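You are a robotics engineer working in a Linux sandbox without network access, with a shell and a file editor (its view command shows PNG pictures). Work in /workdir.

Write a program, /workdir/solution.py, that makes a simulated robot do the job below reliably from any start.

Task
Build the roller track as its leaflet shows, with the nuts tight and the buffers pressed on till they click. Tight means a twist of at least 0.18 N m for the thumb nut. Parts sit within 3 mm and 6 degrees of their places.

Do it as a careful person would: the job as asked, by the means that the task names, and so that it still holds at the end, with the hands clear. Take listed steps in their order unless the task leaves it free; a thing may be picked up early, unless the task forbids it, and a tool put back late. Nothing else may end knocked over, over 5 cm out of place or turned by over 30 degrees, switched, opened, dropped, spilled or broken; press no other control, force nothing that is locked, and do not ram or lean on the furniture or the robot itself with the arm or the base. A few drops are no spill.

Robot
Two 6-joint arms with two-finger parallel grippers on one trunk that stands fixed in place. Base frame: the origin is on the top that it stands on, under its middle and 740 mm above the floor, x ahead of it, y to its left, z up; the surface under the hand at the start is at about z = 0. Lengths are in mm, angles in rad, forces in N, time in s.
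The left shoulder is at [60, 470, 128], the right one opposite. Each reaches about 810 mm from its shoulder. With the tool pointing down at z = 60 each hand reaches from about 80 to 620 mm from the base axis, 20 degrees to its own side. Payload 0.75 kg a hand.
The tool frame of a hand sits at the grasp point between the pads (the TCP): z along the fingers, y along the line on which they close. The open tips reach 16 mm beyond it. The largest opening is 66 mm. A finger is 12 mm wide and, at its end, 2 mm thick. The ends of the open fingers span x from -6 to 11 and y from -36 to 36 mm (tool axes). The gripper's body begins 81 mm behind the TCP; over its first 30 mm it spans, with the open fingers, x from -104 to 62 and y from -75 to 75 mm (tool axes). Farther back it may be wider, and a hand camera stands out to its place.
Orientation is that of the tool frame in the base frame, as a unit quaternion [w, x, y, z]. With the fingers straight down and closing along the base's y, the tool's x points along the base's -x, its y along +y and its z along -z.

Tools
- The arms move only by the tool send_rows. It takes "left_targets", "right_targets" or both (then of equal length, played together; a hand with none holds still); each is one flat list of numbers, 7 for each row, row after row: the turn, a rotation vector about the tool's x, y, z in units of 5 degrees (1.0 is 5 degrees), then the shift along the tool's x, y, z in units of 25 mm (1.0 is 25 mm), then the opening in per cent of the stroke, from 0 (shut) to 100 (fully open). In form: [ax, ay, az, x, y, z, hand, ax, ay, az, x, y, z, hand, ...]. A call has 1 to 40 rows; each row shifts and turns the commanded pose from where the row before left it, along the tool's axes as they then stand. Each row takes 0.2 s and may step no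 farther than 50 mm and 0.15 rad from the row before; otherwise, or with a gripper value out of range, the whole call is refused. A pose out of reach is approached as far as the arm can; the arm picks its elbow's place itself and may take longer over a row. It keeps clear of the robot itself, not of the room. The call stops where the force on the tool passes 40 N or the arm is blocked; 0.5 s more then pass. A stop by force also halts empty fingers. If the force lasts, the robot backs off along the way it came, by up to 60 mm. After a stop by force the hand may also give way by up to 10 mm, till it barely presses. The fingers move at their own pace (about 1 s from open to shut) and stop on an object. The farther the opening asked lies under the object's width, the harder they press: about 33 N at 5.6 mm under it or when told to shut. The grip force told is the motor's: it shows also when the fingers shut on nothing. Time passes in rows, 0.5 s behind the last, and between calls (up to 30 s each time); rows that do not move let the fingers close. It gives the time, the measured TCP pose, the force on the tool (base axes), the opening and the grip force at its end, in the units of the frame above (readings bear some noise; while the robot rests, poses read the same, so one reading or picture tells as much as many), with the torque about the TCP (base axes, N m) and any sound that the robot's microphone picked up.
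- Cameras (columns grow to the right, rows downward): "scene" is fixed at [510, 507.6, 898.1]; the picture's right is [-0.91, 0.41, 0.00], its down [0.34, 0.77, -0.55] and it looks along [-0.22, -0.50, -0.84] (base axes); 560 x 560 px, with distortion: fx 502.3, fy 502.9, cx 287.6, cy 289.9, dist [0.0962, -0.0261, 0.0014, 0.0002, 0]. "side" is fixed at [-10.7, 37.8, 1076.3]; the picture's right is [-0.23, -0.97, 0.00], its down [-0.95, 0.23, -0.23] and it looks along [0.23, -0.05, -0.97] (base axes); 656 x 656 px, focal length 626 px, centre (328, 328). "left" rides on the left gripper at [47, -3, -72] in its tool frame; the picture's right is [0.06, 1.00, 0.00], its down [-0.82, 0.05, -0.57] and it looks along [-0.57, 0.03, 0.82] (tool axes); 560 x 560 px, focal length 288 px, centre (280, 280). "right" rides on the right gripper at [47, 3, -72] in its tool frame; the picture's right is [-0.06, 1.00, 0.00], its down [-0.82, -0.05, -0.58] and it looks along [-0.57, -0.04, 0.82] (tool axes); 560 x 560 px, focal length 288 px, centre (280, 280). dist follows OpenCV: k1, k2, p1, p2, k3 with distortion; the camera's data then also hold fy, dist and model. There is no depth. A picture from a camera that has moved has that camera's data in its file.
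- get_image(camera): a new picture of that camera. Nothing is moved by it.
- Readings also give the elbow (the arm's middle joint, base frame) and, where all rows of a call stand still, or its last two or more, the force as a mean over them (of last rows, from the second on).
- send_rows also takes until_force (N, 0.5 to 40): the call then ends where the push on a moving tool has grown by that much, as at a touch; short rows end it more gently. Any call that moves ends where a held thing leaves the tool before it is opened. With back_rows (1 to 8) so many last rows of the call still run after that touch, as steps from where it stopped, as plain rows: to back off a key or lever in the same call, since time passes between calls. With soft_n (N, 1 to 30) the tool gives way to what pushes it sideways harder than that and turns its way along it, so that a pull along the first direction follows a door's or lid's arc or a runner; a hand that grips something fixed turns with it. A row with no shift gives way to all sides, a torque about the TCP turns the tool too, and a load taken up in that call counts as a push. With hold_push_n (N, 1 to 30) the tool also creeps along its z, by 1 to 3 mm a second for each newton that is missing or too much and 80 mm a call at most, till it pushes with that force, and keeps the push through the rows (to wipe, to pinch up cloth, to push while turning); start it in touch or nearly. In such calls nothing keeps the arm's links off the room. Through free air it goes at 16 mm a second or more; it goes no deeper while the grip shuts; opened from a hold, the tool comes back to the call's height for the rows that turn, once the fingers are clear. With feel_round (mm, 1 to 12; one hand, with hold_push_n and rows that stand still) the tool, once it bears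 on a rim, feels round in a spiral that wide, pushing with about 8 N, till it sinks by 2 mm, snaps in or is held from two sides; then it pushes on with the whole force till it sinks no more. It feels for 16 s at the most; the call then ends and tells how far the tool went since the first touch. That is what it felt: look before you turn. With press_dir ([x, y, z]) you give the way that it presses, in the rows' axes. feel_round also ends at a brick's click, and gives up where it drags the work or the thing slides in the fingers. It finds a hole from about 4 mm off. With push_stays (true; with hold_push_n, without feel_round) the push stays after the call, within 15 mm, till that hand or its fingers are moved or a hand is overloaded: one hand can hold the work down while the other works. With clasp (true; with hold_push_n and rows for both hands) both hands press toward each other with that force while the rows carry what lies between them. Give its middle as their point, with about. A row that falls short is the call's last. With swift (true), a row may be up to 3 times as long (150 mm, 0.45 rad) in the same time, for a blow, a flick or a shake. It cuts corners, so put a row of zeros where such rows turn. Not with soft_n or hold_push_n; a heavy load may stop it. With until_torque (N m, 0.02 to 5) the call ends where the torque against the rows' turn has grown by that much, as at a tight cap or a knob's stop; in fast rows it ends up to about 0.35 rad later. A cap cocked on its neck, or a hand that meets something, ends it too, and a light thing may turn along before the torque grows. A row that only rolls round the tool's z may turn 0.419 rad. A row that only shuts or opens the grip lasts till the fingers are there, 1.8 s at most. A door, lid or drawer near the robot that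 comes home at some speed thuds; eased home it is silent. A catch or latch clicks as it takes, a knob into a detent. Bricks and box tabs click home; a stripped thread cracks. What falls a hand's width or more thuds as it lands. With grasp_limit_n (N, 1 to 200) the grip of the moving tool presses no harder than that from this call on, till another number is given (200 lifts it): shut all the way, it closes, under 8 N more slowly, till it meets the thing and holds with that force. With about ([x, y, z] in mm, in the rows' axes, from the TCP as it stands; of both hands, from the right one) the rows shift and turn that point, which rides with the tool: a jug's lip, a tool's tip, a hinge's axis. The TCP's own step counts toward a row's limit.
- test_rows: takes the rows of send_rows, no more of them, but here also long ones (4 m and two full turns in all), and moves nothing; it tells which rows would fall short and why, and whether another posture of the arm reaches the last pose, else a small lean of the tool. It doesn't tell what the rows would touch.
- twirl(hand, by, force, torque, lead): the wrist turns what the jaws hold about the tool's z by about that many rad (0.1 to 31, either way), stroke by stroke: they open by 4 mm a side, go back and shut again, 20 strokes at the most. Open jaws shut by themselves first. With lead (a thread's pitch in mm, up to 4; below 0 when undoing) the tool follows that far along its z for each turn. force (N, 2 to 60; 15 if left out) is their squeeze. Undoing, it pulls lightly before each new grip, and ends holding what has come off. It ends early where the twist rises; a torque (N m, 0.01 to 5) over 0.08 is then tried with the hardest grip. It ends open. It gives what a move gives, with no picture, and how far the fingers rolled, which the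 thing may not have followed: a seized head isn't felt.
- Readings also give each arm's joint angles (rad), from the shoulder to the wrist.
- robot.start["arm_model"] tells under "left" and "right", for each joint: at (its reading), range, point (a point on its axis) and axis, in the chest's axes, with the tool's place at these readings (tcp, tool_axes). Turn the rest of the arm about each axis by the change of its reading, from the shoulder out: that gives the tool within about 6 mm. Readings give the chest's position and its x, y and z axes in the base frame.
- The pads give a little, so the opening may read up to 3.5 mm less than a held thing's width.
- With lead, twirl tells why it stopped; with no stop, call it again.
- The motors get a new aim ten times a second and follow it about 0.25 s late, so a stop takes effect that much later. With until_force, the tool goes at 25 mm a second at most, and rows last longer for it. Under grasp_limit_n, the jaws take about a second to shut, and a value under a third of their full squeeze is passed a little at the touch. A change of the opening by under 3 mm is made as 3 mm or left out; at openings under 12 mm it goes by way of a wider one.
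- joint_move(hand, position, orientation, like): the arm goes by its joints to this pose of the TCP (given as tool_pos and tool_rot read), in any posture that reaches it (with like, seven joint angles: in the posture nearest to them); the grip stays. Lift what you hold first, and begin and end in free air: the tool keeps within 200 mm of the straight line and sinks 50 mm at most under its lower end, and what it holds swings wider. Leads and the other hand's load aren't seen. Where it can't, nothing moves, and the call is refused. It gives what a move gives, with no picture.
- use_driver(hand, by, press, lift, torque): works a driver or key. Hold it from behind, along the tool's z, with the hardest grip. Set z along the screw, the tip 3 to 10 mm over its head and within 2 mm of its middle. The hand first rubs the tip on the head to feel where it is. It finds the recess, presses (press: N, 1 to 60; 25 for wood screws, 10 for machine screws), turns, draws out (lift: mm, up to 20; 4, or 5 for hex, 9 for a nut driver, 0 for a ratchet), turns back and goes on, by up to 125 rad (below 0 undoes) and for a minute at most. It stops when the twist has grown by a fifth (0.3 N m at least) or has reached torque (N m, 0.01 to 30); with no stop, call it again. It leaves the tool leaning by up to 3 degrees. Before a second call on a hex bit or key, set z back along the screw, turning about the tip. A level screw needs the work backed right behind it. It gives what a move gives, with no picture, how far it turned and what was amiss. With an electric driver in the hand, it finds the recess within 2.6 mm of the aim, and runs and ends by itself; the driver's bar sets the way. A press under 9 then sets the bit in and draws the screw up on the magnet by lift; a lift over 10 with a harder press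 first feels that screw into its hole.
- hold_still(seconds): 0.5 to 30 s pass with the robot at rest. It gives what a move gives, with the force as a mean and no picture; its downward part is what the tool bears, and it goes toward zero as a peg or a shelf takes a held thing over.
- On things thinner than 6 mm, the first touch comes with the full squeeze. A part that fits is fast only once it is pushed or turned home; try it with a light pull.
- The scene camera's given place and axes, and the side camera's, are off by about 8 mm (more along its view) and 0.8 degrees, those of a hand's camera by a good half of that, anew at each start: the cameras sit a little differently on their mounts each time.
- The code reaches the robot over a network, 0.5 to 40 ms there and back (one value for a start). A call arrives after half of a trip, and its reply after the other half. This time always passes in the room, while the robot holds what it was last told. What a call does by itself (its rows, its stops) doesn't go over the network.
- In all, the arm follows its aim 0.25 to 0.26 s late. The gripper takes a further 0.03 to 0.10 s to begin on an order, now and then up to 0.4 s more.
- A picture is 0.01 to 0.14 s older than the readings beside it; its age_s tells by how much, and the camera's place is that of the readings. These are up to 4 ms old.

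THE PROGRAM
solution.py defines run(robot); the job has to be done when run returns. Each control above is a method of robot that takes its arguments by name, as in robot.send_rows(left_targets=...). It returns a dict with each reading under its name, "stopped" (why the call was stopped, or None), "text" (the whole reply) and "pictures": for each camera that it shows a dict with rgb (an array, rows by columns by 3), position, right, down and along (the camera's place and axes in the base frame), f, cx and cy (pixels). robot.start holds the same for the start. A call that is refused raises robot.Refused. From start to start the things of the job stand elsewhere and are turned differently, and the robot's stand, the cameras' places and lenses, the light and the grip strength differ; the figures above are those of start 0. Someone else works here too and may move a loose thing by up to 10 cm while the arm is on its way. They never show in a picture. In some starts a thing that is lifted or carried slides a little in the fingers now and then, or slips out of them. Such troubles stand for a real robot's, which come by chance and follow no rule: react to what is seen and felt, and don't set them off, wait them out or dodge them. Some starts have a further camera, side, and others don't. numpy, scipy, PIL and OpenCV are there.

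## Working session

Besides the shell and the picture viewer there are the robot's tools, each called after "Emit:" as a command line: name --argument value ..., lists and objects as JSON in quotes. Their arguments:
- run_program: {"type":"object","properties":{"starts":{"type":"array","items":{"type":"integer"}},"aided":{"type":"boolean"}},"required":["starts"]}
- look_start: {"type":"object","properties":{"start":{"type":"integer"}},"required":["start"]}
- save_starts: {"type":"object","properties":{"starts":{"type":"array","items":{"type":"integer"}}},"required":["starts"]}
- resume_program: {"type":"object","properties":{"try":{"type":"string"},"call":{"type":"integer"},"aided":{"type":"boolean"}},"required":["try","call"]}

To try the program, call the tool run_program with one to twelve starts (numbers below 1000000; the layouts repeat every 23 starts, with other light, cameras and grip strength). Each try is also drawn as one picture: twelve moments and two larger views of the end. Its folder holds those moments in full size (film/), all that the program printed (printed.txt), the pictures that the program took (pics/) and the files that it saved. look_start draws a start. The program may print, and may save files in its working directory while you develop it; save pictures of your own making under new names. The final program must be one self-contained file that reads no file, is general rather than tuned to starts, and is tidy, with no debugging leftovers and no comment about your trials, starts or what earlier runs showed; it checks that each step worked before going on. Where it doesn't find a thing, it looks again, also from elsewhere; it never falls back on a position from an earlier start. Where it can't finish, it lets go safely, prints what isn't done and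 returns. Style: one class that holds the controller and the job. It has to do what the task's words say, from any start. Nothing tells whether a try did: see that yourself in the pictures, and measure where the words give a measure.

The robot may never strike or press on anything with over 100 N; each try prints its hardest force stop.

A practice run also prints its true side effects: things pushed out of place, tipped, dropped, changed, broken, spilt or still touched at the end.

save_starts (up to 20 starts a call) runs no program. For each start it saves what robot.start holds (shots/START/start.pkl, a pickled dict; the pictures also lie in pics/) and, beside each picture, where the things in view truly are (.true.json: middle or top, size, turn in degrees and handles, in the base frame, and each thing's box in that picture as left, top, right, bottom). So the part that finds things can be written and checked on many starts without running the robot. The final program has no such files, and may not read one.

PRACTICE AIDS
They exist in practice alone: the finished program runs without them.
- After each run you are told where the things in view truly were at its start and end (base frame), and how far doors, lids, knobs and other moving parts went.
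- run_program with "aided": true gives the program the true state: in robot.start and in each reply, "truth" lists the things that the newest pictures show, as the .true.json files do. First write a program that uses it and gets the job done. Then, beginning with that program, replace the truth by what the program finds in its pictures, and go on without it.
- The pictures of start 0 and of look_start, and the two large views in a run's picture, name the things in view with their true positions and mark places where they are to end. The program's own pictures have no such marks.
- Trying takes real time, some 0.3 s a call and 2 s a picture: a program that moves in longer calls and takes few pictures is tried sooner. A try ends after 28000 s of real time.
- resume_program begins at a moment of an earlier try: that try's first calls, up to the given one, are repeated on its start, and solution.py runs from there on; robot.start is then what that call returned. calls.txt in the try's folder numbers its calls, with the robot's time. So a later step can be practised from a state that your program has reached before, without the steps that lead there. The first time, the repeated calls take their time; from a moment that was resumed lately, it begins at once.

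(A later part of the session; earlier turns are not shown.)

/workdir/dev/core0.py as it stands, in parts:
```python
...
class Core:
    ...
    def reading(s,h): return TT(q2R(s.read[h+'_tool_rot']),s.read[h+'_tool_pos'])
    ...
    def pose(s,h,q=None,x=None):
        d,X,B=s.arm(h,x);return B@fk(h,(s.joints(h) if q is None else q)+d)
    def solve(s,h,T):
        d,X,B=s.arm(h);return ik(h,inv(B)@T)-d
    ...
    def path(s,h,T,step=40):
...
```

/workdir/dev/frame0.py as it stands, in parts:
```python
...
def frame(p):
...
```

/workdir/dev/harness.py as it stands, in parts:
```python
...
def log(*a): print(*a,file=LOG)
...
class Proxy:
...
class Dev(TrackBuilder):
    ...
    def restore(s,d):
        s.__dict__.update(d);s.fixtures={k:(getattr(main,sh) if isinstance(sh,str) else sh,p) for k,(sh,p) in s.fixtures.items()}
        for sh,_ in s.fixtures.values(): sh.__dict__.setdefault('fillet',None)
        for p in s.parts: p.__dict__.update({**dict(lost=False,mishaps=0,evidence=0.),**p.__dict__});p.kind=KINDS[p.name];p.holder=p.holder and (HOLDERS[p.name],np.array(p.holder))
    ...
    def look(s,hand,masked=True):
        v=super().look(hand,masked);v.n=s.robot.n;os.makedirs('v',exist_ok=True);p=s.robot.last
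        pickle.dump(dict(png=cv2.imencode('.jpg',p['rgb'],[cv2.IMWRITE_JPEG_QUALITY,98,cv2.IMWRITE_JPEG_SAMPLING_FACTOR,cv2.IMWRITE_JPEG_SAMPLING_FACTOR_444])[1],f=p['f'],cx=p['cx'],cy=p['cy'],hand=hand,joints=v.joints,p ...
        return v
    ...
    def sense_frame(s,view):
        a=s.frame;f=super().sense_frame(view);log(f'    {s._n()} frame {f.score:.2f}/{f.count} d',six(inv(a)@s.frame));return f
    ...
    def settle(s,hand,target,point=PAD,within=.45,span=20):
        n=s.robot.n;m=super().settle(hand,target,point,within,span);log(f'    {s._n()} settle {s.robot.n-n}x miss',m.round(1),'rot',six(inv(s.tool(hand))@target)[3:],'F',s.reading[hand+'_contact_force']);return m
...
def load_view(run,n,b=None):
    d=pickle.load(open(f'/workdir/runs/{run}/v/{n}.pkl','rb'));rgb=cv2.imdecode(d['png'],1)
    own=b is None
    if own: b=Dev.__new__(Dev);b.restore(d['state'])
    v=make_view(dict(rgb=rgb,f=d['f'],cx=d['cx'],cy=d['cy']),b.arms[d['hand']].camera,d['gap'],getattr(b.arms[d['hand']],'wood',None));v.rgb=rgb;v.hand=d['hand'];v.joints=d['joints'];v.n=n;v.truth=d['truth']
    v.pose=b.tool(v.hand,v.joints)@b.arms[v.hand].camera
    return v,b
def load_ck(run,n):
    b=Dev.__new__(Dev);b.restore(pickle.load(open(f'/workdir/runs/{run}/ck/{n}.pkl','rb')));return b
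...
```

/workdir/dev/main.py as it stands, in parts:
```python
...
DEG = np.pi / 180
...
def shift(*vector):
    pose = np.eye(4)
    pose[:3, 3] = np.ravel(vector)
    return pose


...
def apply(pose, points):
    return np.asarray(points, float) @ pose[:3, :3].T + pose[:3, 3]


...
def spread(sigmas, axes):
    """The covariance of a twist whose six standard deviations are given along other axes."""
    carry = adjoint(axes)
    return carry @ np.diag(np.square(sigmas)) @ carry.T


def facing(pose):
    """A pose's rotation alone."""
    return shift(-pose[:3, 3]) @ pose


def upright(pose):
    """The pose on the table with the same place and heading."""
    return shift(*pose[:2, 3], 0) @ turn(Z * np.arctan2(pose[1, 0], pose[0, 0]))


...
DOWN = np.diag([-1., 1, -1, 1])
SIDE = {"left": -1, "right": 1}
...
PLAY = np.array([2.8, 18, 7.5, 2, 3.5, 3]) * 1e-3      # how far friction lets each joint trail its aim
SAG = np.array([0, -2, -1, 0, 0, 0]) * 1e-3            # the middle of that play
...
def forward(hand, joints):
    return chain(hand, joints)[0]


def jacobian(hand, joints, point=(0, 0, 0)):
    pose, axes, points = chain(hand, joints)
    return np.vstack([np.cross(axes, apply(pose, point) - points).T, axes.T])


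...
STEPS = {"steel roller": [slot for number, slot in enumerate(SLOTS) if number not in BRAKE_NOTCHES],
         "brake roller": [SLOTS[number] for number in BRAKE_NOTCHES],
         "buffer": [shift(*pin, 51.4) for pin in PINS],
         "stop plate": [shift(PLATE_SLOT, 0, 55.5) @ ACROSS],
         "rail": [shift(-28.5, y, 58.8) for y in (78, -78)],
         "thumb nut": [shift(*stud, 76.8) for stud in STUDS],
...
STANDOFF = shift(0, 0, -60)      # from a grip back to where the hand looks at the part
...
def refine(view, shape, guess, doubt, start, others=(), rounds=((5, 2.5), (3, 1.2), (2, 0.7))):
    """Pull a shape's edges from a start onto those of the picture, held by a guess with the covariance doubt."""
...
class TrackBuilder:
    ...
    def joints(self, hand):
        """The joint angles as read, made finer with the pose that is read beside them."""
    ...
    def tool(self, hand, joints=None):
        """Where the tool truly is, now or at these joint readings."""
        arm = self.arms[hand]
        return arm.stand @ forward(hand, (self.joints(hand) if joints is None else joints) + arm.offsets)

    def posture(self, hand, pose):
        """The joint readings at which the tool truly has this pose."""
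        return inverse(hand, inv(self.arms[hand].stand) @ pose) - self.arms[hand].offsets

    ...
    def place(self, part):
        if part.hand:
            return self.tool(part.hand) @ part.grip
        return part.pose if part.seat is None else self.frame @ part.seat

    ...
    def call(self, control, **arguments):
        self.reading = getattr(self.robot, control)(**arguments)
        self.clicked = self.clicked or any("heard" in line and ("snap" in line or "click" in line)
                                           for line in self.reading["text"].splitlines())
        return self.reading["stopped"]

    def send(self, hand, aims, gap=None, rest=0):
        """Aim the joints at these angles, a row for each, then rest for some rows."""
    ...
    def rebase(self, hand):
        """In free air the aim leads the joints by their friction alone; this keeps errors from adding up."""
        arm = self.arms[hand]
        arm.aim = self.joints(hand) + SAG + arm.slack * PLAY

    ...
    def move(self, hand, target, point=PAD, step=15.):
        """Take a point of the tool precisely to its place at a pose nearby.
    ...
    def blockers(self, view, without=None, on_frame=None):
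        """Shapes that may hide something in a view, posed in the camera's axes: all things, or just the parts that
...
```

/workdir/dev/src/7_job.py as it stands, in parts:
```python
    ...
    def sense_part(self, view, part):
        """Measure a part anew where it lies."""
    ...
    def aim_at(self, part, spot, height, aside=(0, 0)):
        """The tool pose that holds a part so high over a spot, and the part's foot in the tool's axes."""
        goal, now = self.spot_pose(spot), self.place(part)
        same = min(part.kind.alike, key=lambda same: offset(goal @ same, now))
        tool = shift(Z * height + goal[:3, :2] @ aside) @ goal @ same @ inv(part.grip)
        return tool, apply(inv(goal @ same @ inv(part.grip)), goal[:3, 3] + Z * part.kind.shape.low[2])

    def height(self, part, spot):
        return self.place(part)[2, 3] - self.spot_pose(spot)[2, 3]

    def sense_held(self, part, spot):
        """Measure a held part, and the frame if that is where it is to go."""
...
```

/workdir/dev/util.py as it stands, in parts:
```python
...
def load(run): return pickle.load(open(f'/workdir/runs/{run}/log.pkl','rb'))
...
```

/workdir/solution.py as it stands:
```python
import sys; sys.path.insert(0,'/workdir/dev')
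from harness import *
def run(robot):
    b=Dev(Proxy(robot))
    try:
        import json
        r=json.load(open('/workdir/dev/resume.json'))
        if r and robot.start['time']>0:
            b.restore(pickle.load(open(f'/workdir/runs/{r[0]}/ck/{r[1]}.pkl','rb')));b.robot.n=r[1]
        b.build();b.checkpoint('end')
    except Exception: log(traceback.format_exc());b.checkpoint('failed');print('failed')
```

View /tmp/a.png

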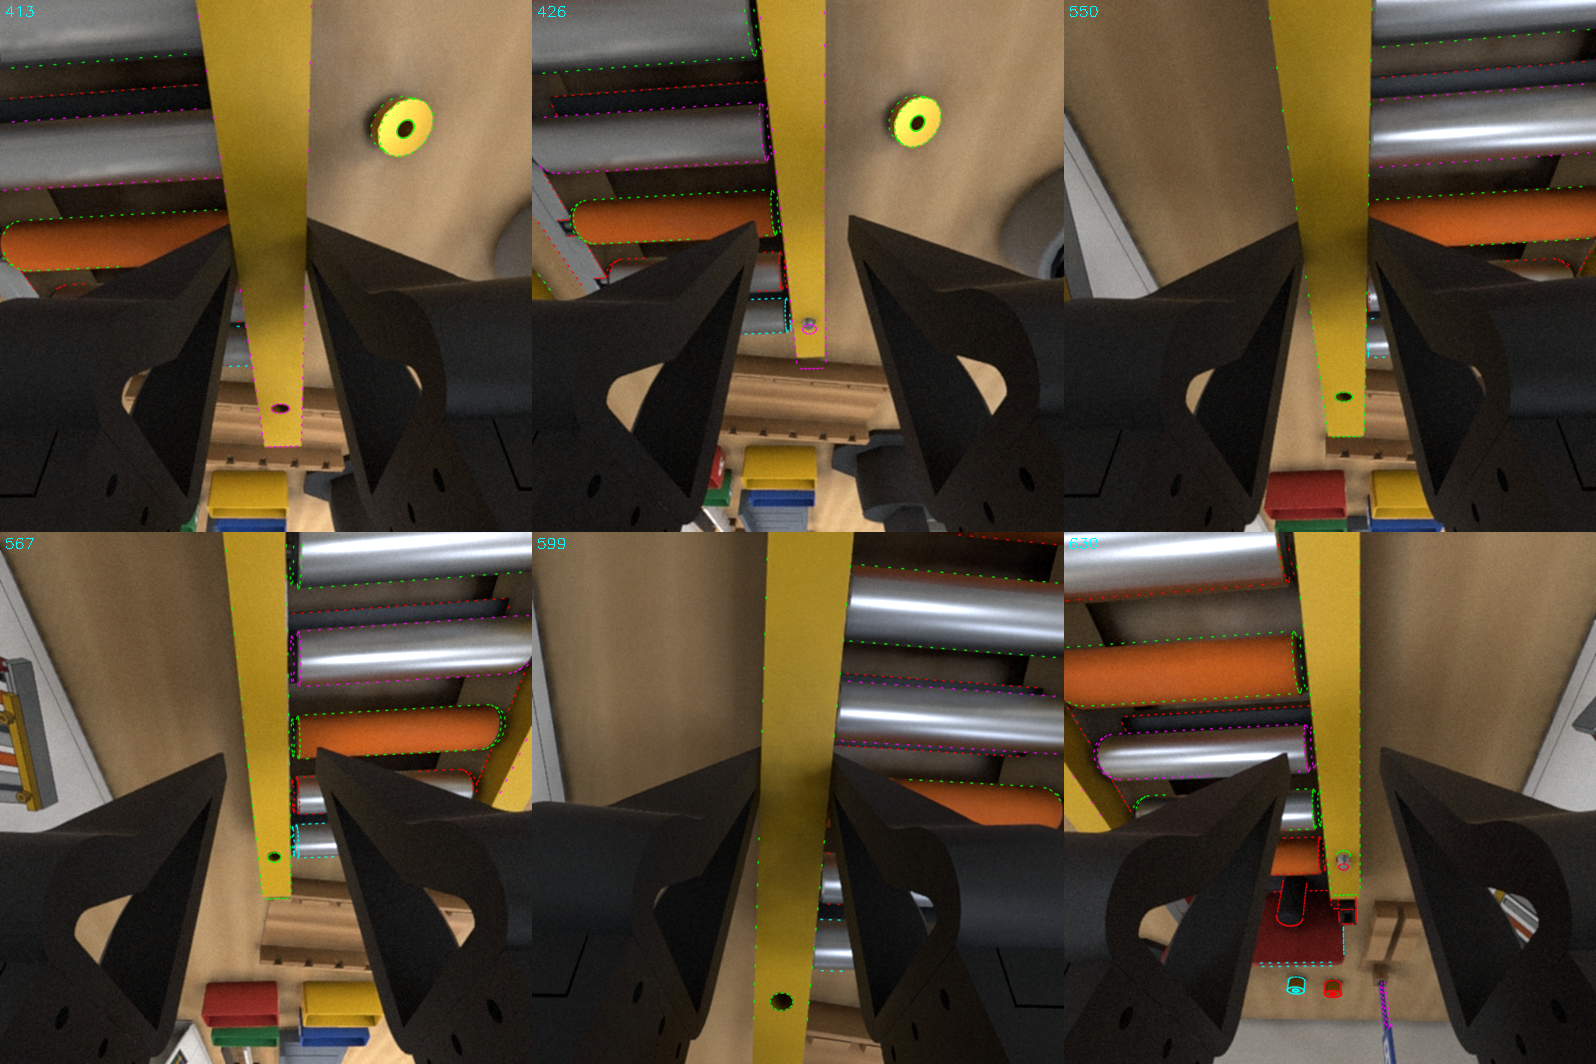

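```bash
cd /workdir/dev; export OMP_NUM_THREADS=1; cat > t20.py <<'E'
from harness import *
import sys
run=sys.argv[1]
for n in map(int,sys.argv[2:]):
    v,b=load_view(run,n)
    tr=v.truth or []
    print(n,[ {k:t[k] for k in t if k not in('box','handles')} for t in tr if 'rail' in t['name'] or 'frame' in t['name']])
    for p in b.parts:
        if p.name=='rail':
            T=inv(b.frame)@b.place(p)
            if T[2,3]>40: print('     holes',apply(T,[(92.07,0,0),(-92.07,0,0)]).round(1).tolist(),'hand',p.hand, 'cam',(inv(b.frame)@v.pose)[:3,3].round(), 'base',b.place(p)[:3,3].round(1))
E
python t20.py 017_start7 413 417 419 426 430 444 449 474 481 508 510 521 528 560 567 570 584 604 611 616 630
```

```text
413 [{'name': 'track frame', 'centre': [293.0, -76.0, 38.0], 'size': [337.0, 174.0, 76.0], 'yaw': -88.0, 'tilt': 0, 'foot_top_z': [0.0, 76.0]}, {'name': 'guide rail', 'centre': [215.0, -52.0, 93.0], 'size': [272.0, 22.0, 18.0], 'yaw': 92.0, 'tilt': 0, 'foot_top_z': [84.0, 102.0]}, {'name': 'guide rail', 'centre': [476.0, -38.0, 9.0], 'size': [272.0, 22.0, 18.0], 'yaw': 91.0, 'tilt': 0, 'foot_top_z': [0.0, 18.0]}]
     holes [[-120.1, -77.5, 93.0], [64.1, -77.0, 92.0]] hand right cam [ 20. -79. 173.] base [214.5 -50.9  92.6]
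417 [{'name': 'track frame', 'centre': [293.0, -76.0, 38.0], 'size': [337.0, 174.0, 76.0], 'yaw': -88.0, 'tilt': 0, 'foot_top_z': [0.0, 76.0]}, {'name': 'guide rail', 'centre': [214.0, -51.0, 85.0], 'size': [272.0, 22.0, 18.0], 'yaw': 93.0, 'tilt': 1, 'foot_top_z': [74.0, 95.0]}, {'name': 'guide rail', 'centre': [476.0, -38.0, 9.0], 'size': [272.0, 22.0, 18.0], 'yaw': 91.0, 'tilt': 0, 'foot_top_z': [0.0, 18.0]}]
     holes [[-121.2, -77.9, 85.7], [62.9, -77.9, 83.4]] hand right cam [ 19. -80. 164.] base [214.2 -50.5  84.6]
419 [{'name': 'track frame', 'centre': [293.0, -76.0, 38.0], 'size': [337.0, 174.0, 76.0], 'yaw': -88.0, 'tilt': 0, 'foot_top_z': [0.0, 76.0]}, {'name': 'guide rail', 'centre': [214.0, -52.0, 78.0], 'size': [272.0, 22.0, 18.0], 'yaw': 93.0, 'tilt': 0, 'foot_top_z': [69.0, 88.0]}, {'name': 'guide rail', 'centre': [476.0, -38.0, 9.0], 'size': [272.0, 22.0, 18.0], 'yaw': 91.0, 'tilt': 0, 'foot_top_z': [0.0, 18.0]}]
     holes [[-120.9, -78.1, 79.0], [63.2, -78.2, 77.6]] hand right cam [ 19. -80. 158.] base [214.  -50.9  78.3]
426 [{'name': 'track frame', 'centre': [293.0, -76.0, 38.0], 'size': [337.0, 174.0, 76.0], 'yaw': -88.0, 'tilt': 0, 'foot_top_z': [0.0, 76.0]}, {'name': 'guide rail', 'centre': [214.0, -50.0, 67.0], 'size': [272.0, 22.0, 18.0], 'yaw': 93.0, 'tilt': 4, 'foot_top_z': [50.0, 85.0]}, {'name': 'guide rail', 'centre': [476.0, -38.0, 9.0], 'size': [272.0, 22.0, 18.0], 'yaw': 91.0, 'tilt': 0, 'foot_top_z': [0.0, 18.0]}]
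     holes [[-122.0, -78.1, 69.0], [62.1, -78.1, 65.2]] hand None cam [ 22. -80. 202.] base [214.  -49.8  67.1]
430 [{'name': 'track frame', 'centre': [293.0, -76.0, 38.0], 'size': [337.0, 174.0, 76.0], 'yaw': -88.0, 'tilt': 0, 'foot_top_z': [0.0, 76.0]}, {'name': 'guide rail', 'centre': [214.0, -50.0, 67.0], 'size': [272.0, 22.0, 18.0], 'yaw': 93.0, 'tilt': 4, 'foot_top_z': [50.0, 85.0]}, {'name': 'guide rail', 'centre': [476.0, -38.0, 9.0], 'size': [272.0, 22.0, 18.0], 'yaw': 91.0, 'tilt': 0, 'foot_top_z': [0.0, 18.0]}]
     holes [[-118.2, -77.9, 63.6], [65.7, -76.7, 72.9]] hand None cam [ 17. -80. 225.] base [214.3 -52.3  68.4]
444 [{'name': 'track frame', 'centre': [293.0, -76.0, 38.0], 'size': [337.0, 174.0, 76.0], 'yaw': -88.0, 'tilt': 0, 'foot_top_z': [0.0, 76.0]}, {'name': 'guide rail', 'centre': [215.0, -50.0, 67.0], 'size': [272.0, 22.0, 18.0], 'yaw': 92.0, 'tilt': 4, 'foot_top_z': [50.0, 85.0]}, {'name': 'guide rail', 'centre': [476.0, -38.0, 9.0], 'size': [272.0, 22.0, 18.0], 'yaw': 91.0, 'tilt': 0, 'foot_top_z': [0.0, 18.0]}]
     holes [[-119.4, -76.7, 68.0], [64.7, -77.1, 66.2]] hand None cam [ 19. -80. 208.] base [214.7 -51.2  67.3]
449 [{'name': 'track frame', 'centre': [293.0, -76.0, 38.0], 'size': [337.0, 174.0, 76.0], 'yaw': -88.0, 'tilt': 0, 'foot_top_z': [0.0, 76.0]}, {'name': 'guide rail', 'centre': [215.0, -50.0, 67.0], 'size': [272.0, 22.0, 18.0], 'yaw': 92.0, 'tilt': 4, 'foot_top_z': [50.0, 85.0]}, {'name': 'guide rail', 'centre': [476.0, -38.0, 9.0], 'size': [272.0, 22.0, 18.0], 'yaw': 91.0, 'tilt': 0, 'foot_top_z': [0.0, 18.0]}]
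     holes [[-118.0, -77.0, 67.0], [66.1, -76.2, 70.5]] hand None cam [-102.  -78.  209.] base [214.8 -51.9  69.1]
474 [{'name': 'track frame', 'centre': [293.0, -76.0, 38.0], 'size': [337.0, 174.0, 76.0], 'yaw': -88.0, 'tilt': 0, 'foot_top_z': [0.0, 76.0]}, {'name': 'guide rail', 'centre': [213.0, -50.0, 77.0], 'size': [272.0, 22.0, 18.0], 'yaw': 92.0, 'tilt': 0, 'foot_top_z': [67.0, 86.0]}, {'name': 'guide rail', 'centre': [476.0, -38.0, 9.0], 'size': [272.0, 22.0, 18.0], 'yaw': 91.0, 'tilt': 0, 'foot_top_z': [0.0, 18.0]}]
     holes [[62.9, -77.8, 76.2], [-121.3, -78.2, 76.3]] hand left cam [-90. -81. 154.] base [213.4 -48.3  76.6]
481 [{'name': 'track frame', 'centre': [293.0, -76.0, 38.0], 'size': [337.0, 174.0, 76.0], 'yaw': -88.0, 'tilt': 0, 'foot_top_z': [0.0, 76.0]}, {'name': 'guide rail', 'centre': [214.0, -51.0, 59.0], 'size': [272.0, 22.0, 18.0], 'yaw': 92.0, 'tilt': 0, 'foot_top_z': [50.0, 68.0]}, {'name': 'guide rail', 'centre': [476.0, -38.0, 9.0], 'size': [272.0, 22.0, 18.0], 'yaw': 91.0, 'tilt': 0, 'foot_top_z': [0.0, 18.0]}]
     holes [[63.8, -77.9, 68.3], [-120.3, -78.0, 65.8]] hand None cam [-102.  -80.  196.] base [213.6 -49.7  67.2]
508 [{'name': 'track frame', 'centre': [293.0, -76.0, 38.0], 'size': [337.0, 174.0, 76.0], 'yaw': -88.0, 'tilt': 0, 'foot_top_z': [0.0, 76.0]}, {'name': 'guide rail', 'centre': [214.0, -51.0, 59.0], 'size': [272.0, 22.0, 18.0], 'yaw': 92.0, 'tilt': 0, 'foot_top_z': [50.0, 68.0]}, {'name': 'guide rail', 'centre': [369.0, -46.0, 85.0], 'size': [272.0, 22.0, 18.0], 'yaw': 92.0, 'tilt': 1, 'foot_top_z': [73.0, 96.0]}]
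     holes [[63.6, 78.0, 83.1], [-120.5, 77.1, 87.1]] hand right cam [-57.  79. 173.] base [368.9 -45.1  85.3]
     holes [[63.6, -78.0, 58.8], [-120.6, -78.0, 58.8]] hand None cam [-57.  79. 173.] base [213.5 -49.9  59. ]
510 [{'name': 'track frame', 'centre': [293.0, -76.0, 38.0], 'size': [337.0, 174.0, 76.0], 'yaw': -88.0, 'tilt': 0, 'foot_top_z': [0.0, 76.0]}, {'name': 'guide rail', 'centre': [214.0, -51.0, 59.0], 'size': [272.0, 22.0, 18.0], 'yaw': 92.0, 'tilt': 0, 'foot_top_z': [50.0, 68.0]}, {'name': 'guide rail', 'centre': [369.0, -46.0, 83.0], 'size': [272.0, 22.0, 18.0], 'yaw': 92.0, 'tilt': 1, 'foot_top_z': [72.0, 95.0]}]
     holes [[63.3, 78.2, 82.4], [-120.8, 78.2, 85.7]] hand right cam [-58.  80. 172.] base [369.4 -45.   83.9]
     holes [[63.6, -78.0, 58.8], [-120.6, -78.0, 58.8]] hand None cam [-58.  80. 172.] base [213.3 -50.1  58.6]
521 [{'name': 'track frame', 'centre': [293.0, -76.0, 38.0], 'size': [337.0, 174.0, 76.0], 'yaw': -88.0, 'tilt': 0, 'foot_top_z': [0.0, 76.0]}, {'name': 'guide rail', 'centre': [214.0, -51.0, 59.0], 'size': [272.0, 22.0, 18.0], 'yaw': 92.0, 'tilt': 0, 'foot_top_z': [50.0, 68.0]}, {'name': 'guide rail', 'centre': [370.0, -45.0, 78.0], 'size': [272.0, 22.0, 18.0], 'yaw': 92.0, 'tilt': 1, 'foot_top_z': [68.0, 89.0]}]
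     holes [[62.5, 78.7, 77.3], [-121.6, 78.9, 79.7]] hand right cam [-59.  81. 167.] base [369.8 -44.1  78.5]
     holes [[63.6, -78.0, 58.8], [-120.6, -78.0, 58.8]] hand None cam [-59.  81. 167.] base [213.1 -50.2  58.8]
528 [{'name': 'track frame', 'centre': [293.0, -76.0, 38.0], 'size': [337.0, 174.0, 76.0], 'yaw': -88.0, 'tilt': 0, 'foot_top_z': [0.0, 76.0]}, {'name': 'guide rail', 'centre': [214.0, -51.0, 59.0], 'size': [272.0, 22.0, 18.0], 'yaw': 92.0, 'tilt': 0, 'foot_top_z': [50.0, 68.0]}, {'name': 'guide rail', 'centre': [370.0, -45.0, 59.0], 'size': [272.0, 22.0, 18.0], 'yaw': 92.0, 'tilt': 0, 'foot_top_z': [50.0, 68.0]}]
     holes [[62.9, 78.0, 58.6], [-121.3, 78.3, 59.0]] hand None cam [-48.  78. 207.] base [369.5 -44.4  58.6]
     holes [[63.6, -78.0, 58.8], [-120.6, -78.0, 58.8]] hand None cam [-48.  78. 207.] base [213.5 -50.2  58.6]
560 [{'name': 'track frame', 'centre': [293.0, -76.0, 38.0], 'size': [337.0, 174.0, 76.0], 'yaw': -88.0, 'tilt': 0, 'foot_top_z': [0.0, 76.0]}, {'name': 'guide rail', 'centre': [214.0, -51.0, 59.0], 'size': [272.0, 22.0, 18.0], 'yaw': 92.0, 'tilt': 0, 'foot_top_z': [50.0, 68.0]}, {'name': 'guide rail', 'centre': [369.0, -44.0, 79.0], 'size': [272.0, 22.0, 18.0], 'yaw': 92.0, 'tilt': 1, 'foot_top_z': [69.0, 89.0]}]
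     holes [[-119.7, 77.9, 79.8], [64.5, 77.9, 78.8]] hand right cam [ 19.  75. 168.] base [369.  -45.   79.3]
     holes [[63.6, -78.0, 58.8], [-120.6, -78.0, 58.8]] hand None cam [ 19.  75. 168.] base [213.2 -49.8  58.8]
567 [{'name': 'track frame', 'centre': [293.0, -76.0, 38.0], 'size': [337.0, 174.0, 76.0], 'yaw': -88.0, 'tilt': 0, 'foot_top_z': [0.0, 76.0]}, {'name': 'guide rail', 'centre': [214.0, -51.0, 59.0], 'size': [272.0, 22.0, 18.0], 'yaw': 92.0, 'tilt': 0, 'foot_top_z': [50.0, 68.0]}, {'name': 'guide rail', 'centre': [370.0, -44.0, 73.0], 'size': [272.0, 22.0, 18.0], 'yaw': 92.0, 'tilt': 0, 'foot_top_z': [64.0, 82.0]}]
     holes [[-120.5, 78.8, 74.2], [63.6, 78.7, 71.7]] hand None cam [ 18.  75. 215.] base [369.8 -44.1  73. ]
     holes [[63.6, -78.0, 58.8], [-120.6, -78.0, 58.8]] hand None cam [ 18.  75. 215.] base [213.2 -49.8  58.8]
570 [{'name': 'track frame', 'centre': [293.0, -76.0, 38.0], 'size': [337.0, 174.0, 76.0], 'yaw': -88.0, 'tilt': 0, 'foot_top_z': [0.0, 76.0]}, {'name': 'guide rail', 'centre': [214.0, -51.0, 59.0], 'size': [272.0, 22.0, 18.0], 'yaw': 92.0, 'tilt': 0, 'foot_top_z': [50.0, 68.0]}, {'name': 'guide rail', 'centre': [370.0, -44.0, 73.0], 'size': [272.0, 22.0, 18.0], 'yaw': 92.0, 'tilt': 0, 'foot_top_z': [64.0, 82.0]}]
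     holes [[-118.7, 78.6, 74.4], [65.4, 78.4, 75.6]] hand None cam [ 40.  76. 201.] base [370.  -45.6  75. ]
     holes [[63.6, -78.0, 58.8], [-120.6, -78.0, 58.8]] hand None cam [ 40.  76. 201.] base [213.6 -49.6  58.7]
584 [{'name': 'track frame', 'centre': [293.0, -76.0, 38.0], 'size': [337.0, 174.0, 76.0], 'yaw': -88.0, 'tilt': 0, 'foot_top_z': [0.0, 76.0]}, {'name': 'guide rail', 'centre': [214.0, -51.0, 59.0], 'size': [272.0, 22.0, 18.0], 'yaw': 92.0, 'tilt': 0, 'foot_top_z': [50.0, 68.0]}, {'name': 'guide rail', 'centre': [370.0, -44.0, 73.0], 'size': [272.0, 22.0, 18.0], 'yaw': 92.0, 'tilt': 0, 'foot_top_z': [64.0, 82.0]}]
     holes [[-119.4, 78.2, 74.6], [64.7, 78.2, 71.4]] hand None cam [ 45.  76. 203.] base [369.7 -44.9  73. ]
     holes [[63.6, -78.0, 58.8], [-120.6, -78.0, 58.8]] hand None cam [ 45.  76. 203.] base [213.6 -49.6  58.7]
604 [{'name': 'track frame', 'centre': [293.0, -76.0, 38.0], 'size': [337.0, 174.0, 76.0], 'yaw': -88.0, 'tilt': 0, 'foot_top_z': [0.0, 76.0]}, {'name': 'guide rail', 'centre': [214.0, -51.0, 59.0], 'size': [272.0, 22.0, 18.0], 'yaw': 92.0, 'tilt': 0, 'foot_top_z': [50.0, 68.0]}, {'name': 'guide rail', 'centre': [369.0, -44.0, 76.0], 'size': [272.0, 22.0, 18.0], 'yaw': 93.0, 'tilt': 0, 'foot_top_z': [67.0, 86.0]}]
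     holes [[-121.4, 77.1, 75.3], [62.7, 77.9, 75.8]] hand left cam [-14.  80. 170.] base [369.4 -43.8  76.1]
     holes [[63.6, -78.0, 58.8], [-120.6, -78.0, 58.8]] hand None cam [-14.  80. 170.] base [214.  -50.2  59.6]
611 [{'name': 'track frame', 'centre': [293.0, -76.0, 38.0], 'size': [337.0, 174.0, 76.0], 'yaw': -88.0, 'tilt': 0, 'foot_top_z': [0.0, 76.0]}, {'name': 'guide rail', 'centre': [214.0, -51.0, 59.0], 'size': [272.0, 22.0, 18.0], 'yaw': 92.0, 'tilt': 0, 'foot_top_z': [50.0, 68.0]}, {'name': 'guide rail', 'centre': [370.0, -46.0, 73.0], 'size': [272.0, 22.0, 18.0], 'yaw': 92.0, 'tilt': 0, 'foot_top_z': [64.0, 82.0]}]
     holes [[-119.4, 78.2, 70.5], [64.7, 78.1, 74.1]] hand None cam [-35.  79. 214.] base [370.  -45.6  72.9]
     holes [[63.6, -78.0, 58.8], [-120.6, -78.0, 58.8]] hand None cam [-35.  79. 214.] base [213.8 -49.6  59.6]
616 [{'name': 'track frame', 'centre': [293.0, -76.0, 38.0], 'size': [337.0, 174.0, 76.0], 'yaw': -88.0, 'tilt': 0, 'foot_top_z': [0.0, 76.0]}, {'name': 'guide rail', 'centre': [214.0, -51.0, 59.0], 'size': [272.0, 22.0, 18.0], 'yaw': 92.0, 'tilt': 0, 'foot_top_z': [50.0, 68.0]}, {'name': 'guide rail', 'centre': [370.0, -46.0, 73.0], 'size': [272.0, 22.0, 18.0], 'yaw': 92.0, 'tilt': 0, 'foot_top_z': [64.0, 82.0]}]
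     holes [[-118.9, 78.5, 73.0], [65.2, 79.0, 75.7]] hand None cam [-73.  81. 225.] base [370.2 -45.4  74.3]
     holes [[63.6, -78.0, 58.8], [-120.6, -78.0, 58.8]] hand None cam [-73.  81. 225.] base [213.4 -48.8  58.8]
630 [{'name': 'track frame', 'centre': [293.0, -76.0, 38.0], 'size': [337.0, 174.0, 76.0], 'yaw': -88.0, 'tilt': 0, 'foot_top_z': [0.0, 76.0]}, {'name': 'guide rail', 'centre': [214.0, -51.0, 59.0], 'size': [272.0, 22.0, 18.0], 'yaw': 92.0, 'tilt': 0, 'foot_top_z': [50.0, 68.0]}, {'name': 'guide rail', 'centre': [369.0, -45.0, 59.0], 'size': [272.0, 22.0, 18.0], 'yaw': 92.0, 'tilt': 0, 'foot_top_z': [50.0, 68.0]}]
     holes [[62.7, 78.3, 57.8], [-121.4, 77.7, 59.8]] hand None cam [-75.  80. 194.] base [369.3 -42.9  58.8]
     holes [[63.6, -78.0, 58.8], [-120.6, -78.0, 58.8]] hand None cam [-75.  80. 194.] base [213.4 -48.8  58.8]
```

```bash
cd /workdir/dev
sed -n 556,566p ../runs/017_start7/calls.txt | cut -c1-200
cat > exp1.py <<'E'
import sys; sys.path.insert(0,'/workdir/dev')
from harness import *
def run(robot):
    b=Dev(Proxy(robot));b.restore(pickle.load(open('/workdir/runs/017_start7/v/560.pkl','rb'))['state']);b.robot.n=560
    part=[p for p in b.parts if p.hand][0];hand=part.hand;spot=Record(seat=STEPS['rail'][0]);arm=b.arms[hand]
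    def st(tag):
        T=inv(b.frame@spot.seat)@b.place(part);tr=[(t['centre'],t['foot_top_z'],t['yaw']) for t in (b.robot.truth or []) if 'rail' in t['name'] or 'frame' in t['name']]
        log(tag,'t',b.reading['time'],'holes',(apply(T,[(92,0,0),(-92,0,0)])-np.sign(T[0,0])*np.array([(92,0,0),(-92,0,0)])).round(1).tolist(),'F',b.reading[hand+'_contact_force'],b.reading[hand+'_wrist_torque'],tr[::2])
    def feel(r,n):
        b.call('send_rows',**{hand+'_targets':[0]*7},hold_push_n=n,feel_round=r,press_dir=(b.tool(hand)[:3,:3].T@-Z).tolist());arm.slack=np.zeros(6);b.rebase(hand)
    def wiggle(r,yaw):
        goal=b.aim_at(part,spot,11)[0];now=b.joints(hand);base=b.posture(hand,goal);c=b.place(part)[:3,3]
        J=jacobian(hand,now);push=J[2]*-1;aims=[];last=np.zeros(6)
        for k in range(24):
            a=k*2*np.pi/8;rad=r*min(1,(24-k)/16)
            d=np.linalg.solve(J,[rad*np.cos(a),rad*np.sin(a),0,0,0,yaw*np.sin(a*1.5)])
            aims.append(base+SAG+d+0.8*PLAY*np.tanh((d-last)/0.001));last=d
        b.send(hand,aims);arm.slack=np.zeros(6)
    try:
      for name,m in (('feel2',lambda:feel(2,6)),('wig',lambda:wiggle(1.2,.008))):
        for aside in ((1.3,0),(0,1.3),(-1.3,0),(0,-1.3),(1,1)):
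            for h in (17,15.5,13.5,12): b.move(hand,*b.aim_at(part,spot,h,aside))
            b.sense_held(part,spot);st(f'>> {name} {aside} before')
            if b.height(part,spot)>12.8:
                m();b.sense_held(part,spot);st('   after')
            for h in np.arange(b.height(part,spot)+3,21,4): b.move(hand,*b.aim_at(part,spot,h))
            b.move(hand,*b.aim_at(part,spot,20));b.sense_held(part,spot)
    except Exception: log(traceback.format_exc())
E
cp exp1.py ../solution.py
```

```text
556 698.9 s send_rows
557 699.8 s send_rows
558 700.7 s send_rows
559 701.5 s send_rows
560 701.5 s get_image
561 703.1 s send_rows
562 704.2 s send_rows
563 705.3 s send_rows
564 706.2 s send_rows
565 707.6 s send_rows
566 709.3 s send_rows
```

Emit:
resume_program --try "017_start7" --call 560 --aided true

```text
start 7: the program ran to its end; ended at 860 s after 115 calls; force stops 0; side effects: track guide1 is still touched; picture: runs/018_start7/film.png
truly, at the start (base frame, mm): track frame middle [293.0, -76.0, 38.0], turned -88.0 degrees; steel roller middle [176.0, 272.0, 22.0], turned -8.0 degrees; steel roller middle [263.0, 260.0, 22.0], turned -8.0 degrees; brake roller middle [133.0, 278.0, 22.0], turned -8.0 degrees; steel roller middle [351.0, 247.0, 22.0], turned -8.0 degrees; steel roller middle [220.0, 266.0, 22.0], turned -8.0 degrees; brake roller middle [307.0, 253.0, 22.0], turned -8.0 degrees; guide rail middle [428.0, -42.0, 9.0], turned -92.0 degrees; guide rail middle [476.0, -38.0, 9.0], turned 91.0 degrees; stop plate middle [438.0, -334.0, 45.0], turned -94.0 degrees; route flag middle [430.0, -441.0, 66.0], turned -94.0 degrees; rubber buffer middle [100.0, -220.0, 11.0], turned -119.0 degrees; thumb nut middle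 [145.0, -73.0, 9.0], turned -151.0 degrees; thumb nut middle [300.0, -493.0, 9.0], turned 54.0 degrees; rubber buffer middle [242.0, -328.0, 11.0], turned 152.0 degrees; thumb nut middle [340.0, -343.0, 9.0], turned 0.0 degrees
truly, at the end (base frame, mm): track frame middle [293.0, -76.0, 38.0], turned -88.0 degrees; steel roller middle [288.0, 67.0, 43.0], turned 92.0 degrees; steel roller middle [292.0, -70.0, 43.0], turned -88.0 degrees; brake roller middle [291.0, -25.0, 43.0], turned -88.0 degrees; steel roller middle [294.0, -116.0, 44.0], turned -88.0 degrees; steel roller middle [288.0, 21.0, 43.0], turned -88.0 degrees; brake roller middle [296.0, -162.0, 43.0], turned 92.0 degrees; guide rail middle [214.0, -51.0, 59.0], turned 92.0 degrees; guide rail middle [369.0, -44.0, 75.0], turned 92.0 degrees; stop plate middle [299.0, -230.0, 55.0], turned 2.0 degrees; route flag middle [429.0, -441.0, 66.0], turned -94.0 degrees; rubber buffer middle [330.0, -206.0, 52.0], turned -86.0 degrees; thumb nut middle [145.0, -73.0, 9.0], turned -151.0 degrees; thumb nut middle [300.0, -493.0, 9.0], turned 54.0 degrees; rubber buffer middle [266.0, -209.0, 52.0], turned -60.0 degrees; thumb nut middle [340.0, -343.0, 9.0], turned 0.0 degrees
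```

```bash
cd /workdir/runs/018_start7; grep -v '^    \[' log.txt | cut -c1-330
```

```text
>> feel2 (1.3, 0) before t 704.8 holes [[1.1, 0.0, 15.5], [1.1, -0.2, 12.6]] F [2.0, 2.5, -2.6] [0.04, -0.06, 0.02] [([293.0, -76.0, 38.0], [0.0, 76.0], -88.0), ([369.0, -45.0, 73.0], [61.0, 84.0], 92.0)]
  [566] send_rows {'hold_push_n': 6, 'feel_round': 2, 'press_dir': [0.007892863472444648, 0.005683551375435065, 0.9999526988562851]}   ['the right tool went since the first touch: [-1.2, 0.0, -0.2]']
   after t 723.8 holes [[0.9, -0.6, 1.0], [0.9, -0.4, 0.5]] F [-8.9, -15.0, 9.3] [0.16, 0.09, -0.06] [([293.0, -76.0, 38.0], [0.0, 76.0], -88.0), ([369.0, -44.0, 59.0], [50.0, 68.0], 92.0)]
>> feel2 (0, 1.3) before t 733.8 holes [[0.6, 0.6, 10.4], [0.5, 0.5, 13.1]] F [-7.0, -13.0, -0.7] [-0.28, 0.21, -0.05] [([293.0, -76.0, 38.0], [0.0, 76.0], -88.0), ([370.0, -44.0, 70.0], [59.0, 81.0], 92.0)]
>> feel2 (-1.3, 0) before t 740.8 holes [[0.1, 0.8, 11.6], [0.1, 0.7, 16.1]] F [-2.7, -12.8, -1.1] [-0.31, 0.09, -0.05] [([293.0, -76.0, 38.0], [0.0, 76.0], -88.0), ([370.0, -44.0, 72.0], [60.0, 84.0], 92.0)]
  [589] send_rows {'hold_push_n': 6, 'feel_round': 2, 'press_dir': [-0.0023339932905990855, -0.006423755507209002, 0.999976643647492]} STOPPED stopped in row 1 (right hand): it sank and bears again, or is held from two sides; the commanded pose is now the measured one ['the right tool went since the first touch: [-0.8, -0.2, -12
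   after t 754.9 holes [[-0.9, -0.1, 0.1], [-0.9, 0.9, 1.1]] F [0.2, 3.2, 7.5] [-0.3, 0.08, 0.03] [([293.0, -76.0, 38.0], [0.0, 76.0], -88.0), ([370.0, -44.0, 59.0], [50.0, 68.0], 92.0)]
>> feel2 (0, -1.3) before t 763.4 holes [[0.9, -1.0, 14.7], [0.9, -0.7, 14.0]] F [8.6, 8.6, 1.7] [-0.3, -0.02, 0.21] [([293.0, -76.0, 38.0], [0.0, 76.0], -88.0), ([369.0, -46.0, 73.0], [64.0, 83.0], 92.0)]
  [603] send_rows {'hold_push_n': 6, 'feel_round': 2, 'press_dir': [0.06757612754229661, 0.01194459614743092, 0.9976426181801085]} STOPPED stopped in row 1 (right hand): it sank and bears again, or is held from two sides; the commanded pose is now the measured one ['the right tool went since the first touch: [0.9, 0.9, -14.0]']
   after t 772.5 holes [[-0.0, 0.6, 0.5], [-0.0, -0.8, -0.1]] F [1.5, 1.6, 1.7] [-0.18, 0.09, 0.05] [([293.0, -76.0, 38.0], [0.0, 76.0], -88.0), ([370.0, -44.0, 59.0], [50.0, 68.0], 92.0)]
>> feel2 (1, 1) before t 781.4 holes [[1.2, 0.8, 12.5], [1.2, 0.9, 13.5]] F [0.0, 1.6, 0.1] [-0.1, 0.05, -0.03] [([293.0, -76.0, 38.0], [0.0, 76.0], -88.0), ([370.0, -45.0, 72.0], [62.0, 82.0], 92.0)]
  [617] send_rows {'hold_push_n': 6, 'feel_round': 2, 'press_dir': [0.12406337678008289, -0.0037743068764869644, 0.9922671178415242]}   ['the right tool went since the first touch: [-1.5, -0.7, 0.5]']
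   after t 800.2 holes [[1.4, -0.8, 1.0], [1.4, -1.1, 1.7]] F [1.1, -5.3, -1.5] [0.37, -0.03, 0.04] [([293.0, -76.0, 38.0], [0.0, 76.0], -88.0), ([369.0, -45.0, 60.0], [50.0, 70.0], 92.0)]
>> wig (1.3, 0) before t 808.8 holes [[0.1, -0.7, 14.6], [0.1, -0.4, 14.4]] F [6.1, 3.3, 6.4] [-0.44, -0.01, 0.02] [([293.0, -76.0, 38.0], [0.0, 76.0], -88.0), ([369.0, -44.0, 73.0], [64.0, 82.0], 93.0)]
   after t 814.4 holes [[-0.1, -0.8, 14.6], [-0.1, -1.1, 14.2]] F [-0.7, -8.2, 4.8] [-0.13, -0.19, -0.13] [([293.0, -76.0, 38.0], [0.0, 76.0], -88.0), ([369.0, -44.0, 73.0], [64.0, 82.0], 92.0)]
>> wig (0, 1.3) before t 819.7 holes [[0.1, -0.4, 14.6], [0.1, 0.3, 14.3]] F [-4.4, -8.0, 15.5] [-0.54, 0.17, 0.11] [([293.0, -76.0, 38.0], [0.0, 76.0], -88.0), ([370.0, -44.0, 73.0], [64.0, 82.0], 93.0)]
   after t 825.3 holes [[0.1, -0.4, 14.4], [0.1, -0.8, 14.3]] F [-2.7, -9.0, 5.2] [0.29, -0.07, -0.06] [([293.0, -76.0, 38.0], [0.0, 76.0], -88.0), ([369.0, -44.0, 73.0], [64.0, 82.0], 92.0)]
>> wig (-1.3, 0) before t 830.7 holes [[-0.1, -0.2, 14.5], [-0.2, 0.3, 14.4]] F [3.8, -5.5, 13.1] [-0.43, 0.09, 0.04] [([293.0, -76.0, 38.0], [0.0, 76.0], -88.0), ([370.0, -44.0, 73.0], [64.0, 82.0], 93.0)]
   after t 836.3 holes [[0.0, -0.3, 14.4], [0.0, -0.3, 14.5]] F [0.3, -6.3, 14.5] [-0.31, 0.06, 0.03] [([293.0, -76.0, 38.0], [0.0, 76.0], -88.0), ([370.0, -44.0, 73.0], [64.0, 82.0], 92.0)]
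>> wig (0, -1.3) before t 841.6 holes [[-0.1, -0.9, 14.8], [-0.1, -1.5, 14.3]] F [6.0, 3.1, 7.8] [-0.42, 0.09, 0.09] [([293.0, -76.0, 38.0], [0.0, 76.0], -88.0), ([369.0, -44.0, 73.0], [64.0, 82.0], 92.0)]
   after t 847.1 holes [[-0.1, -0.9, 14.8], [-0.1, -1.6, 14.5]] F [0.7, -6.0, 12.9] [-0.24, 0.1, 0.04] [([293.0, -76.0, 38.0], [0.0, 76.0], -88.0), ([369.0, -44.0, 73.0], [64.0, 82.0], 92.0)]
>> wig (1, 1) before t 852.9 holes [[0.1, 0.6, 14.8], [0.0, 0.2, 14.6]] F [-3.1, -2.9, 13.3] [-0.1, 0.09, -0.07] [([293.0, -76.0, 38.0], [0.0, 76.0], -88.0), ([371.0, -44.0, 73.0], [64.0, 82.0], 92.0)]
   after t 858.4 holes [[0.1, 0.4, 14.7], [0.1, -1.4, 14.5]] F [2.0, -5.8, 11.4] [-0.31, 0.01, -0.08] [([293.0, -76.0, 38.0], [0.0, 76.0], -88.0), ([370.0, -44.0, 73.0], [64.0, 82.0], 92.0)]
```

```bash
cd /workdir/dev; export OMP_NUM_THREADS=1; cat > t21.py <<'E'
from harness import *
import collections
res=collections.defaultdict(list)
for run in ('017_start7','010_start15','008_start1','008_start5'):
    ns=sorted(int(os.path.basename(f)[:-4]) for f in glob.glob(f'/workdir/runs/{run}/v/*.pkl'))
    cks=sorted(int(os.path.basename(f)[:-4]) for f in glob.glob(f'/workdir/runs/{run}/ck/*.pkl'))
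    b0=load_ck(run,cks[-1]) if run.startswith('008') else None
    for n in ns[::1 if b0 else 2]:
        try: v,b=load_view(run,n,b0)
        except Exception as e: continue
        if b.frame is None: continue
        for p in b.parts:
            if p.hand or p.seat is not None or p.name not in('rail','thumb nut','buffer','stop plate'): continue
            z0=p.kind.rests[0][1]
            if abs(p.pose[2,3]-z0)>5: continue
            g=inv(v.pose)@p.pose;oth=b.blockers(v,p)
            if g[2,3]<40: continue
            D=spread([4,4,4,.004,.004,.02],inv(facing(p.pose)))
            f=refine(v,p.kind.shape,g,D,g,oth)
            if f.score<.7 or f.count<30: continue
            row=[norm(g[:3,3])]
            for gam in (1,1.5,2.2):
                im=v.rgb.astype(np.float32);lev=np.median(im[::8,::8].sum(2))/3+10
                v.image=cv2.GaussianBlur((im/lev)**gam/gam+(1-1/gam)*.5,(0,0),.6)
                h=refine(v,p.kind.shape,g,D,f.pose,oth);row+=[(v.pose@h.pose)[2,3]-z0,h.score]
            v.image=cv2.GaussianBlur(im/lev,(0,0),.6)
            res[run,p.name].append(row)
for k,r in res.items():
    r=np.array(r)
    for lo,hi in((0,130),(130,200),(200,300),(300,600)):
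        s=r[(r[:,0]>lo)&(r[:,0]<=hi)]
        if len(s)>1: print(k,lo,len(s),'med',np.median(s,0).round(2),'sd',s.std(0)[1::2].round(1))
E
time python t21.py
```

```text
('017_start7', 'thumb nut') 0 4 med [118.05  -0.53   0.8   -0.07   0.77   0.31   0.73] sd [0.3 0.2 0.3]
('017_start7', 'thumb nut') 130 7 med [179.54  -1.03   0.77  -0.49   0.82  -0.33   0.83] sd [1.1 0.5 0.4]
('017_start7', 'thumb nut') 200 8 med [225.43  -2.5    0.82  -1.85   0.84  -1.27   0.83] sd [1.2 0.8 0.6]
('017_start7', 'thumb nut') 300 17 med [534.22  -0.45   0.81  -0.41   0.83  -0.28   0.8 ] sd [0.4 0.4 0.4]
('017_start7', 'rail') 130 2 med [162.15   0.55   0.9   -0.06   0.92  -0.8    0.93] sd [0.4 0.3 0.4]
('017_start7', 'rail') 200 3 med [279.3   -0.44   0.91  -0.4    0.9   -0.58   0.87] sd [0.2 0.2 0.2]
('017_start7', 'rail') 300 4 med [322.35  -0.41   0.93  -0.31   0.92  -0.24   0.9 ] sd [0.3 0.2 0.2]
('010_start15', 'rail') 200 3 med [286.5   -0.41   0.96  -0.61   0.97  -0.79   0.97] sd [0.2 0.3 0.4]
('010_start15', 'rail') 300 11 med [366.98  -0.42   0.92  -0.27   0.92  -0.42   0.91] sd [0.5 0.6 0.7]
('010_start15', 'thumb nut') 200 3 med [289.18   0.11   0.88  -0.02   0.89  -0.24   0.9 ] sd [1.  1.1 1. ]
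('010_start15', 'thumb nut') 300 7 med [334.14  -0.29   0.85  -0.21   0.87  -0.     0.86] sd [0.9 0.8 0.8]
('010_start15', 'buffer') 300 3 med [466.84   0.96   0.95   1.09   0.93   1.28   0.93] sd [0.2 0.5 0.9]
('008_start1', 'rail') 300 33 med [405.36  -0.48   0.95  -0.32   0.94  -0.28   0.91] sd [0.3 0.3 0.4]
('008_start1', 'stop plate') 200 3 med [266.4   -1.17   0.91  -0.77   0.92  -1.2    0.88] sd [1.2 0.9 0.8]
('008_start1', 'stop plate') 300 8 med [308.21  -0.85   0.87  -0.81   0.87  -0.88   0.84] sd [0.4 0.5 0.6]
('008_start1', 'thumb nut') 200 5 med [290.2   -0.7    0.9   -0.83   0.9   -0.57   0.89] sd [0.3 0.2 0.3]
('008_start1', 'thumb nut') 300 26 med [383.06  -1.09   0.9   -1.09   0.89  -0.67   0.87] sd [0.8 0.7 0.7]
('008_start1', 'buffer') 200 2 med [283.32   1.89   0.97   2.2    0.97   2.67   0.95] sd [0.5 0.6 0.8]
('008_start1', 'buffer') 300 22 med [364.46   1.03   0.94   1.46   0.9    1.96   0.82] sd [0.7 0.7 0.7]
('008_start5', 'stop plate') 300 8 med [391.42  -1.25   0.79  -0.49   0.82  -0.38   0.8 ] sd [0.7 0.5 0.4]
('008_start5', 'buffer') 200 2 med [297.7    0.42   0.96   1.34   0.95   2.41   0.88] sd [0.2 0.2 0.3]
('008_start5', 'buffer') 300 18 med [355.23   0.43   0.98   0.81   0.97   2.09   0.92] sd [1.  1.2 1.6]
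('008_start5', 'thumb nut') 300 26 med [395.15  -1.25   0.86  -0.67   0.85  -0.52   0.8 ] sd [1.1 0.8 0.7]
('008_start5', 'rail') 300 40 med [388.96  -0.54   0.94  -0.44   0.94  -0.42   0.91] sd [0.4 0.5 0.6]
real	0m23.544s
user	0m23.319s
sys	0m0.140s
```

```bash
cd /workdir/dev; cat > exp2.py <<'E'
import sys; sys.path.insert(0,'/workdir/dev')
from harness import *
def run(robot):
    b=Dev(Proxy(robot));b.restore(pickle.load(open('/workdir/runs/017_start7/v/650.pkl','rb'))['state']);b.robot.n=650
    part=[p for p in b.parts if p.hand][0];hand=part.hand;spot=Record(seat=min(STEPS['thumb nut'],key=lambda s:norm((b.frame@s-b.place(part))[:3,3])));arm=b.arms[hand];side=SIDE[hand]
    def tau(): return float(np.dot(b.reading[hand+'_wrist_torque'],forward(hand,b.joints(hand))[:3,2]))
    def st(tag):
        log(tag,'t',b.reading['time'],'rho %.3f lag %.3f tau %.3f'%(side*b.joints(hand)[5],side*(arm.aim-b.joints(hand))[5],tau()),'pad',apply(inv(b.frame@spot.seat)@b.tool(hand),(0,0,8)).round(1),'F',b.reading[hand+'_contact_force'],'w',b.reading[hand+'_grip_width'],b.reading[hand+'_grip_force'])
    def roll(a,gap,step=.41,rest=0,**k):
        n=int(abs(a)/step)+1;rows=[0,0,a/n/(5*DEG),0,0,0,gap/.66]*n+[0,0,0,0,0,0,gap/.66]*rest
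        s=b.call('send_rows',**{hand+'_targets':rows},**k);arm.gap=gap
        if s or 'out of reach' in b.reading['text']: arm.aim=b.joints(hand);arm.slack=np.zeros(6)
        else: arm.aim=arm.aim+[0,0,0,0,0,side*a]
        return s
    try:
        st('start');b.move(hand,*b.aim_at(part,spot,4.5));st('pushed')
        for k in range(9):
            s=roll(2.85-side*b.joints(hand)[5],0,until_torque=.12);st(f'stroke {k}')
            if s:
                roll(0,0,rest=2,grasp_limit_n=200);st('   hard')
                for j in range(40):
                    roll(.03,0,rest=1);st('   creep')
                    if abs(tau())>.9 or 'crack' in b.reading['text'] or side*b.joints(hand)[5]>2.9: break
                if abs(tau())>.3: break
            part.pose,part.hand,arm.load=b.place(part),None,None
            roll(0,37);st('  open');roll(-2.85-side*b.joints(hand)[5],37);st('  back')
            v=b.look(hand);b.sense_frame(v);b.sense_part(v,part);log('   nut',(inv(b.frame@spot.seat)@part.pose)[:3,3].round(1),[t['centre'] for t in b.robot.truth if 'frame' in t['name'] or 'nut' in t['name'] and t['centre'][2]>50])
            hold=shift(0,0,8)@DOWN@shift(0,0,-3.5);now=b.tool(hand)
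            goal=shift(part.pose[:3,3])@facing(upright(now@hold))@inv(hold)
            b.settle(hand,goal,(0,0,8),within=.6,span=1);st('  set');roll(0,0,grasp_limit_n=12);st('  shut');part.hand=hand;part.grip=hold
        roll(0,37);b.move(hand,b.tool(hand)@STANDOFF);b.look(hand)
    except Exception: log(traceback.format_exc())
E
cp exp2.py ../solution.py
```

```text
(no output)
```

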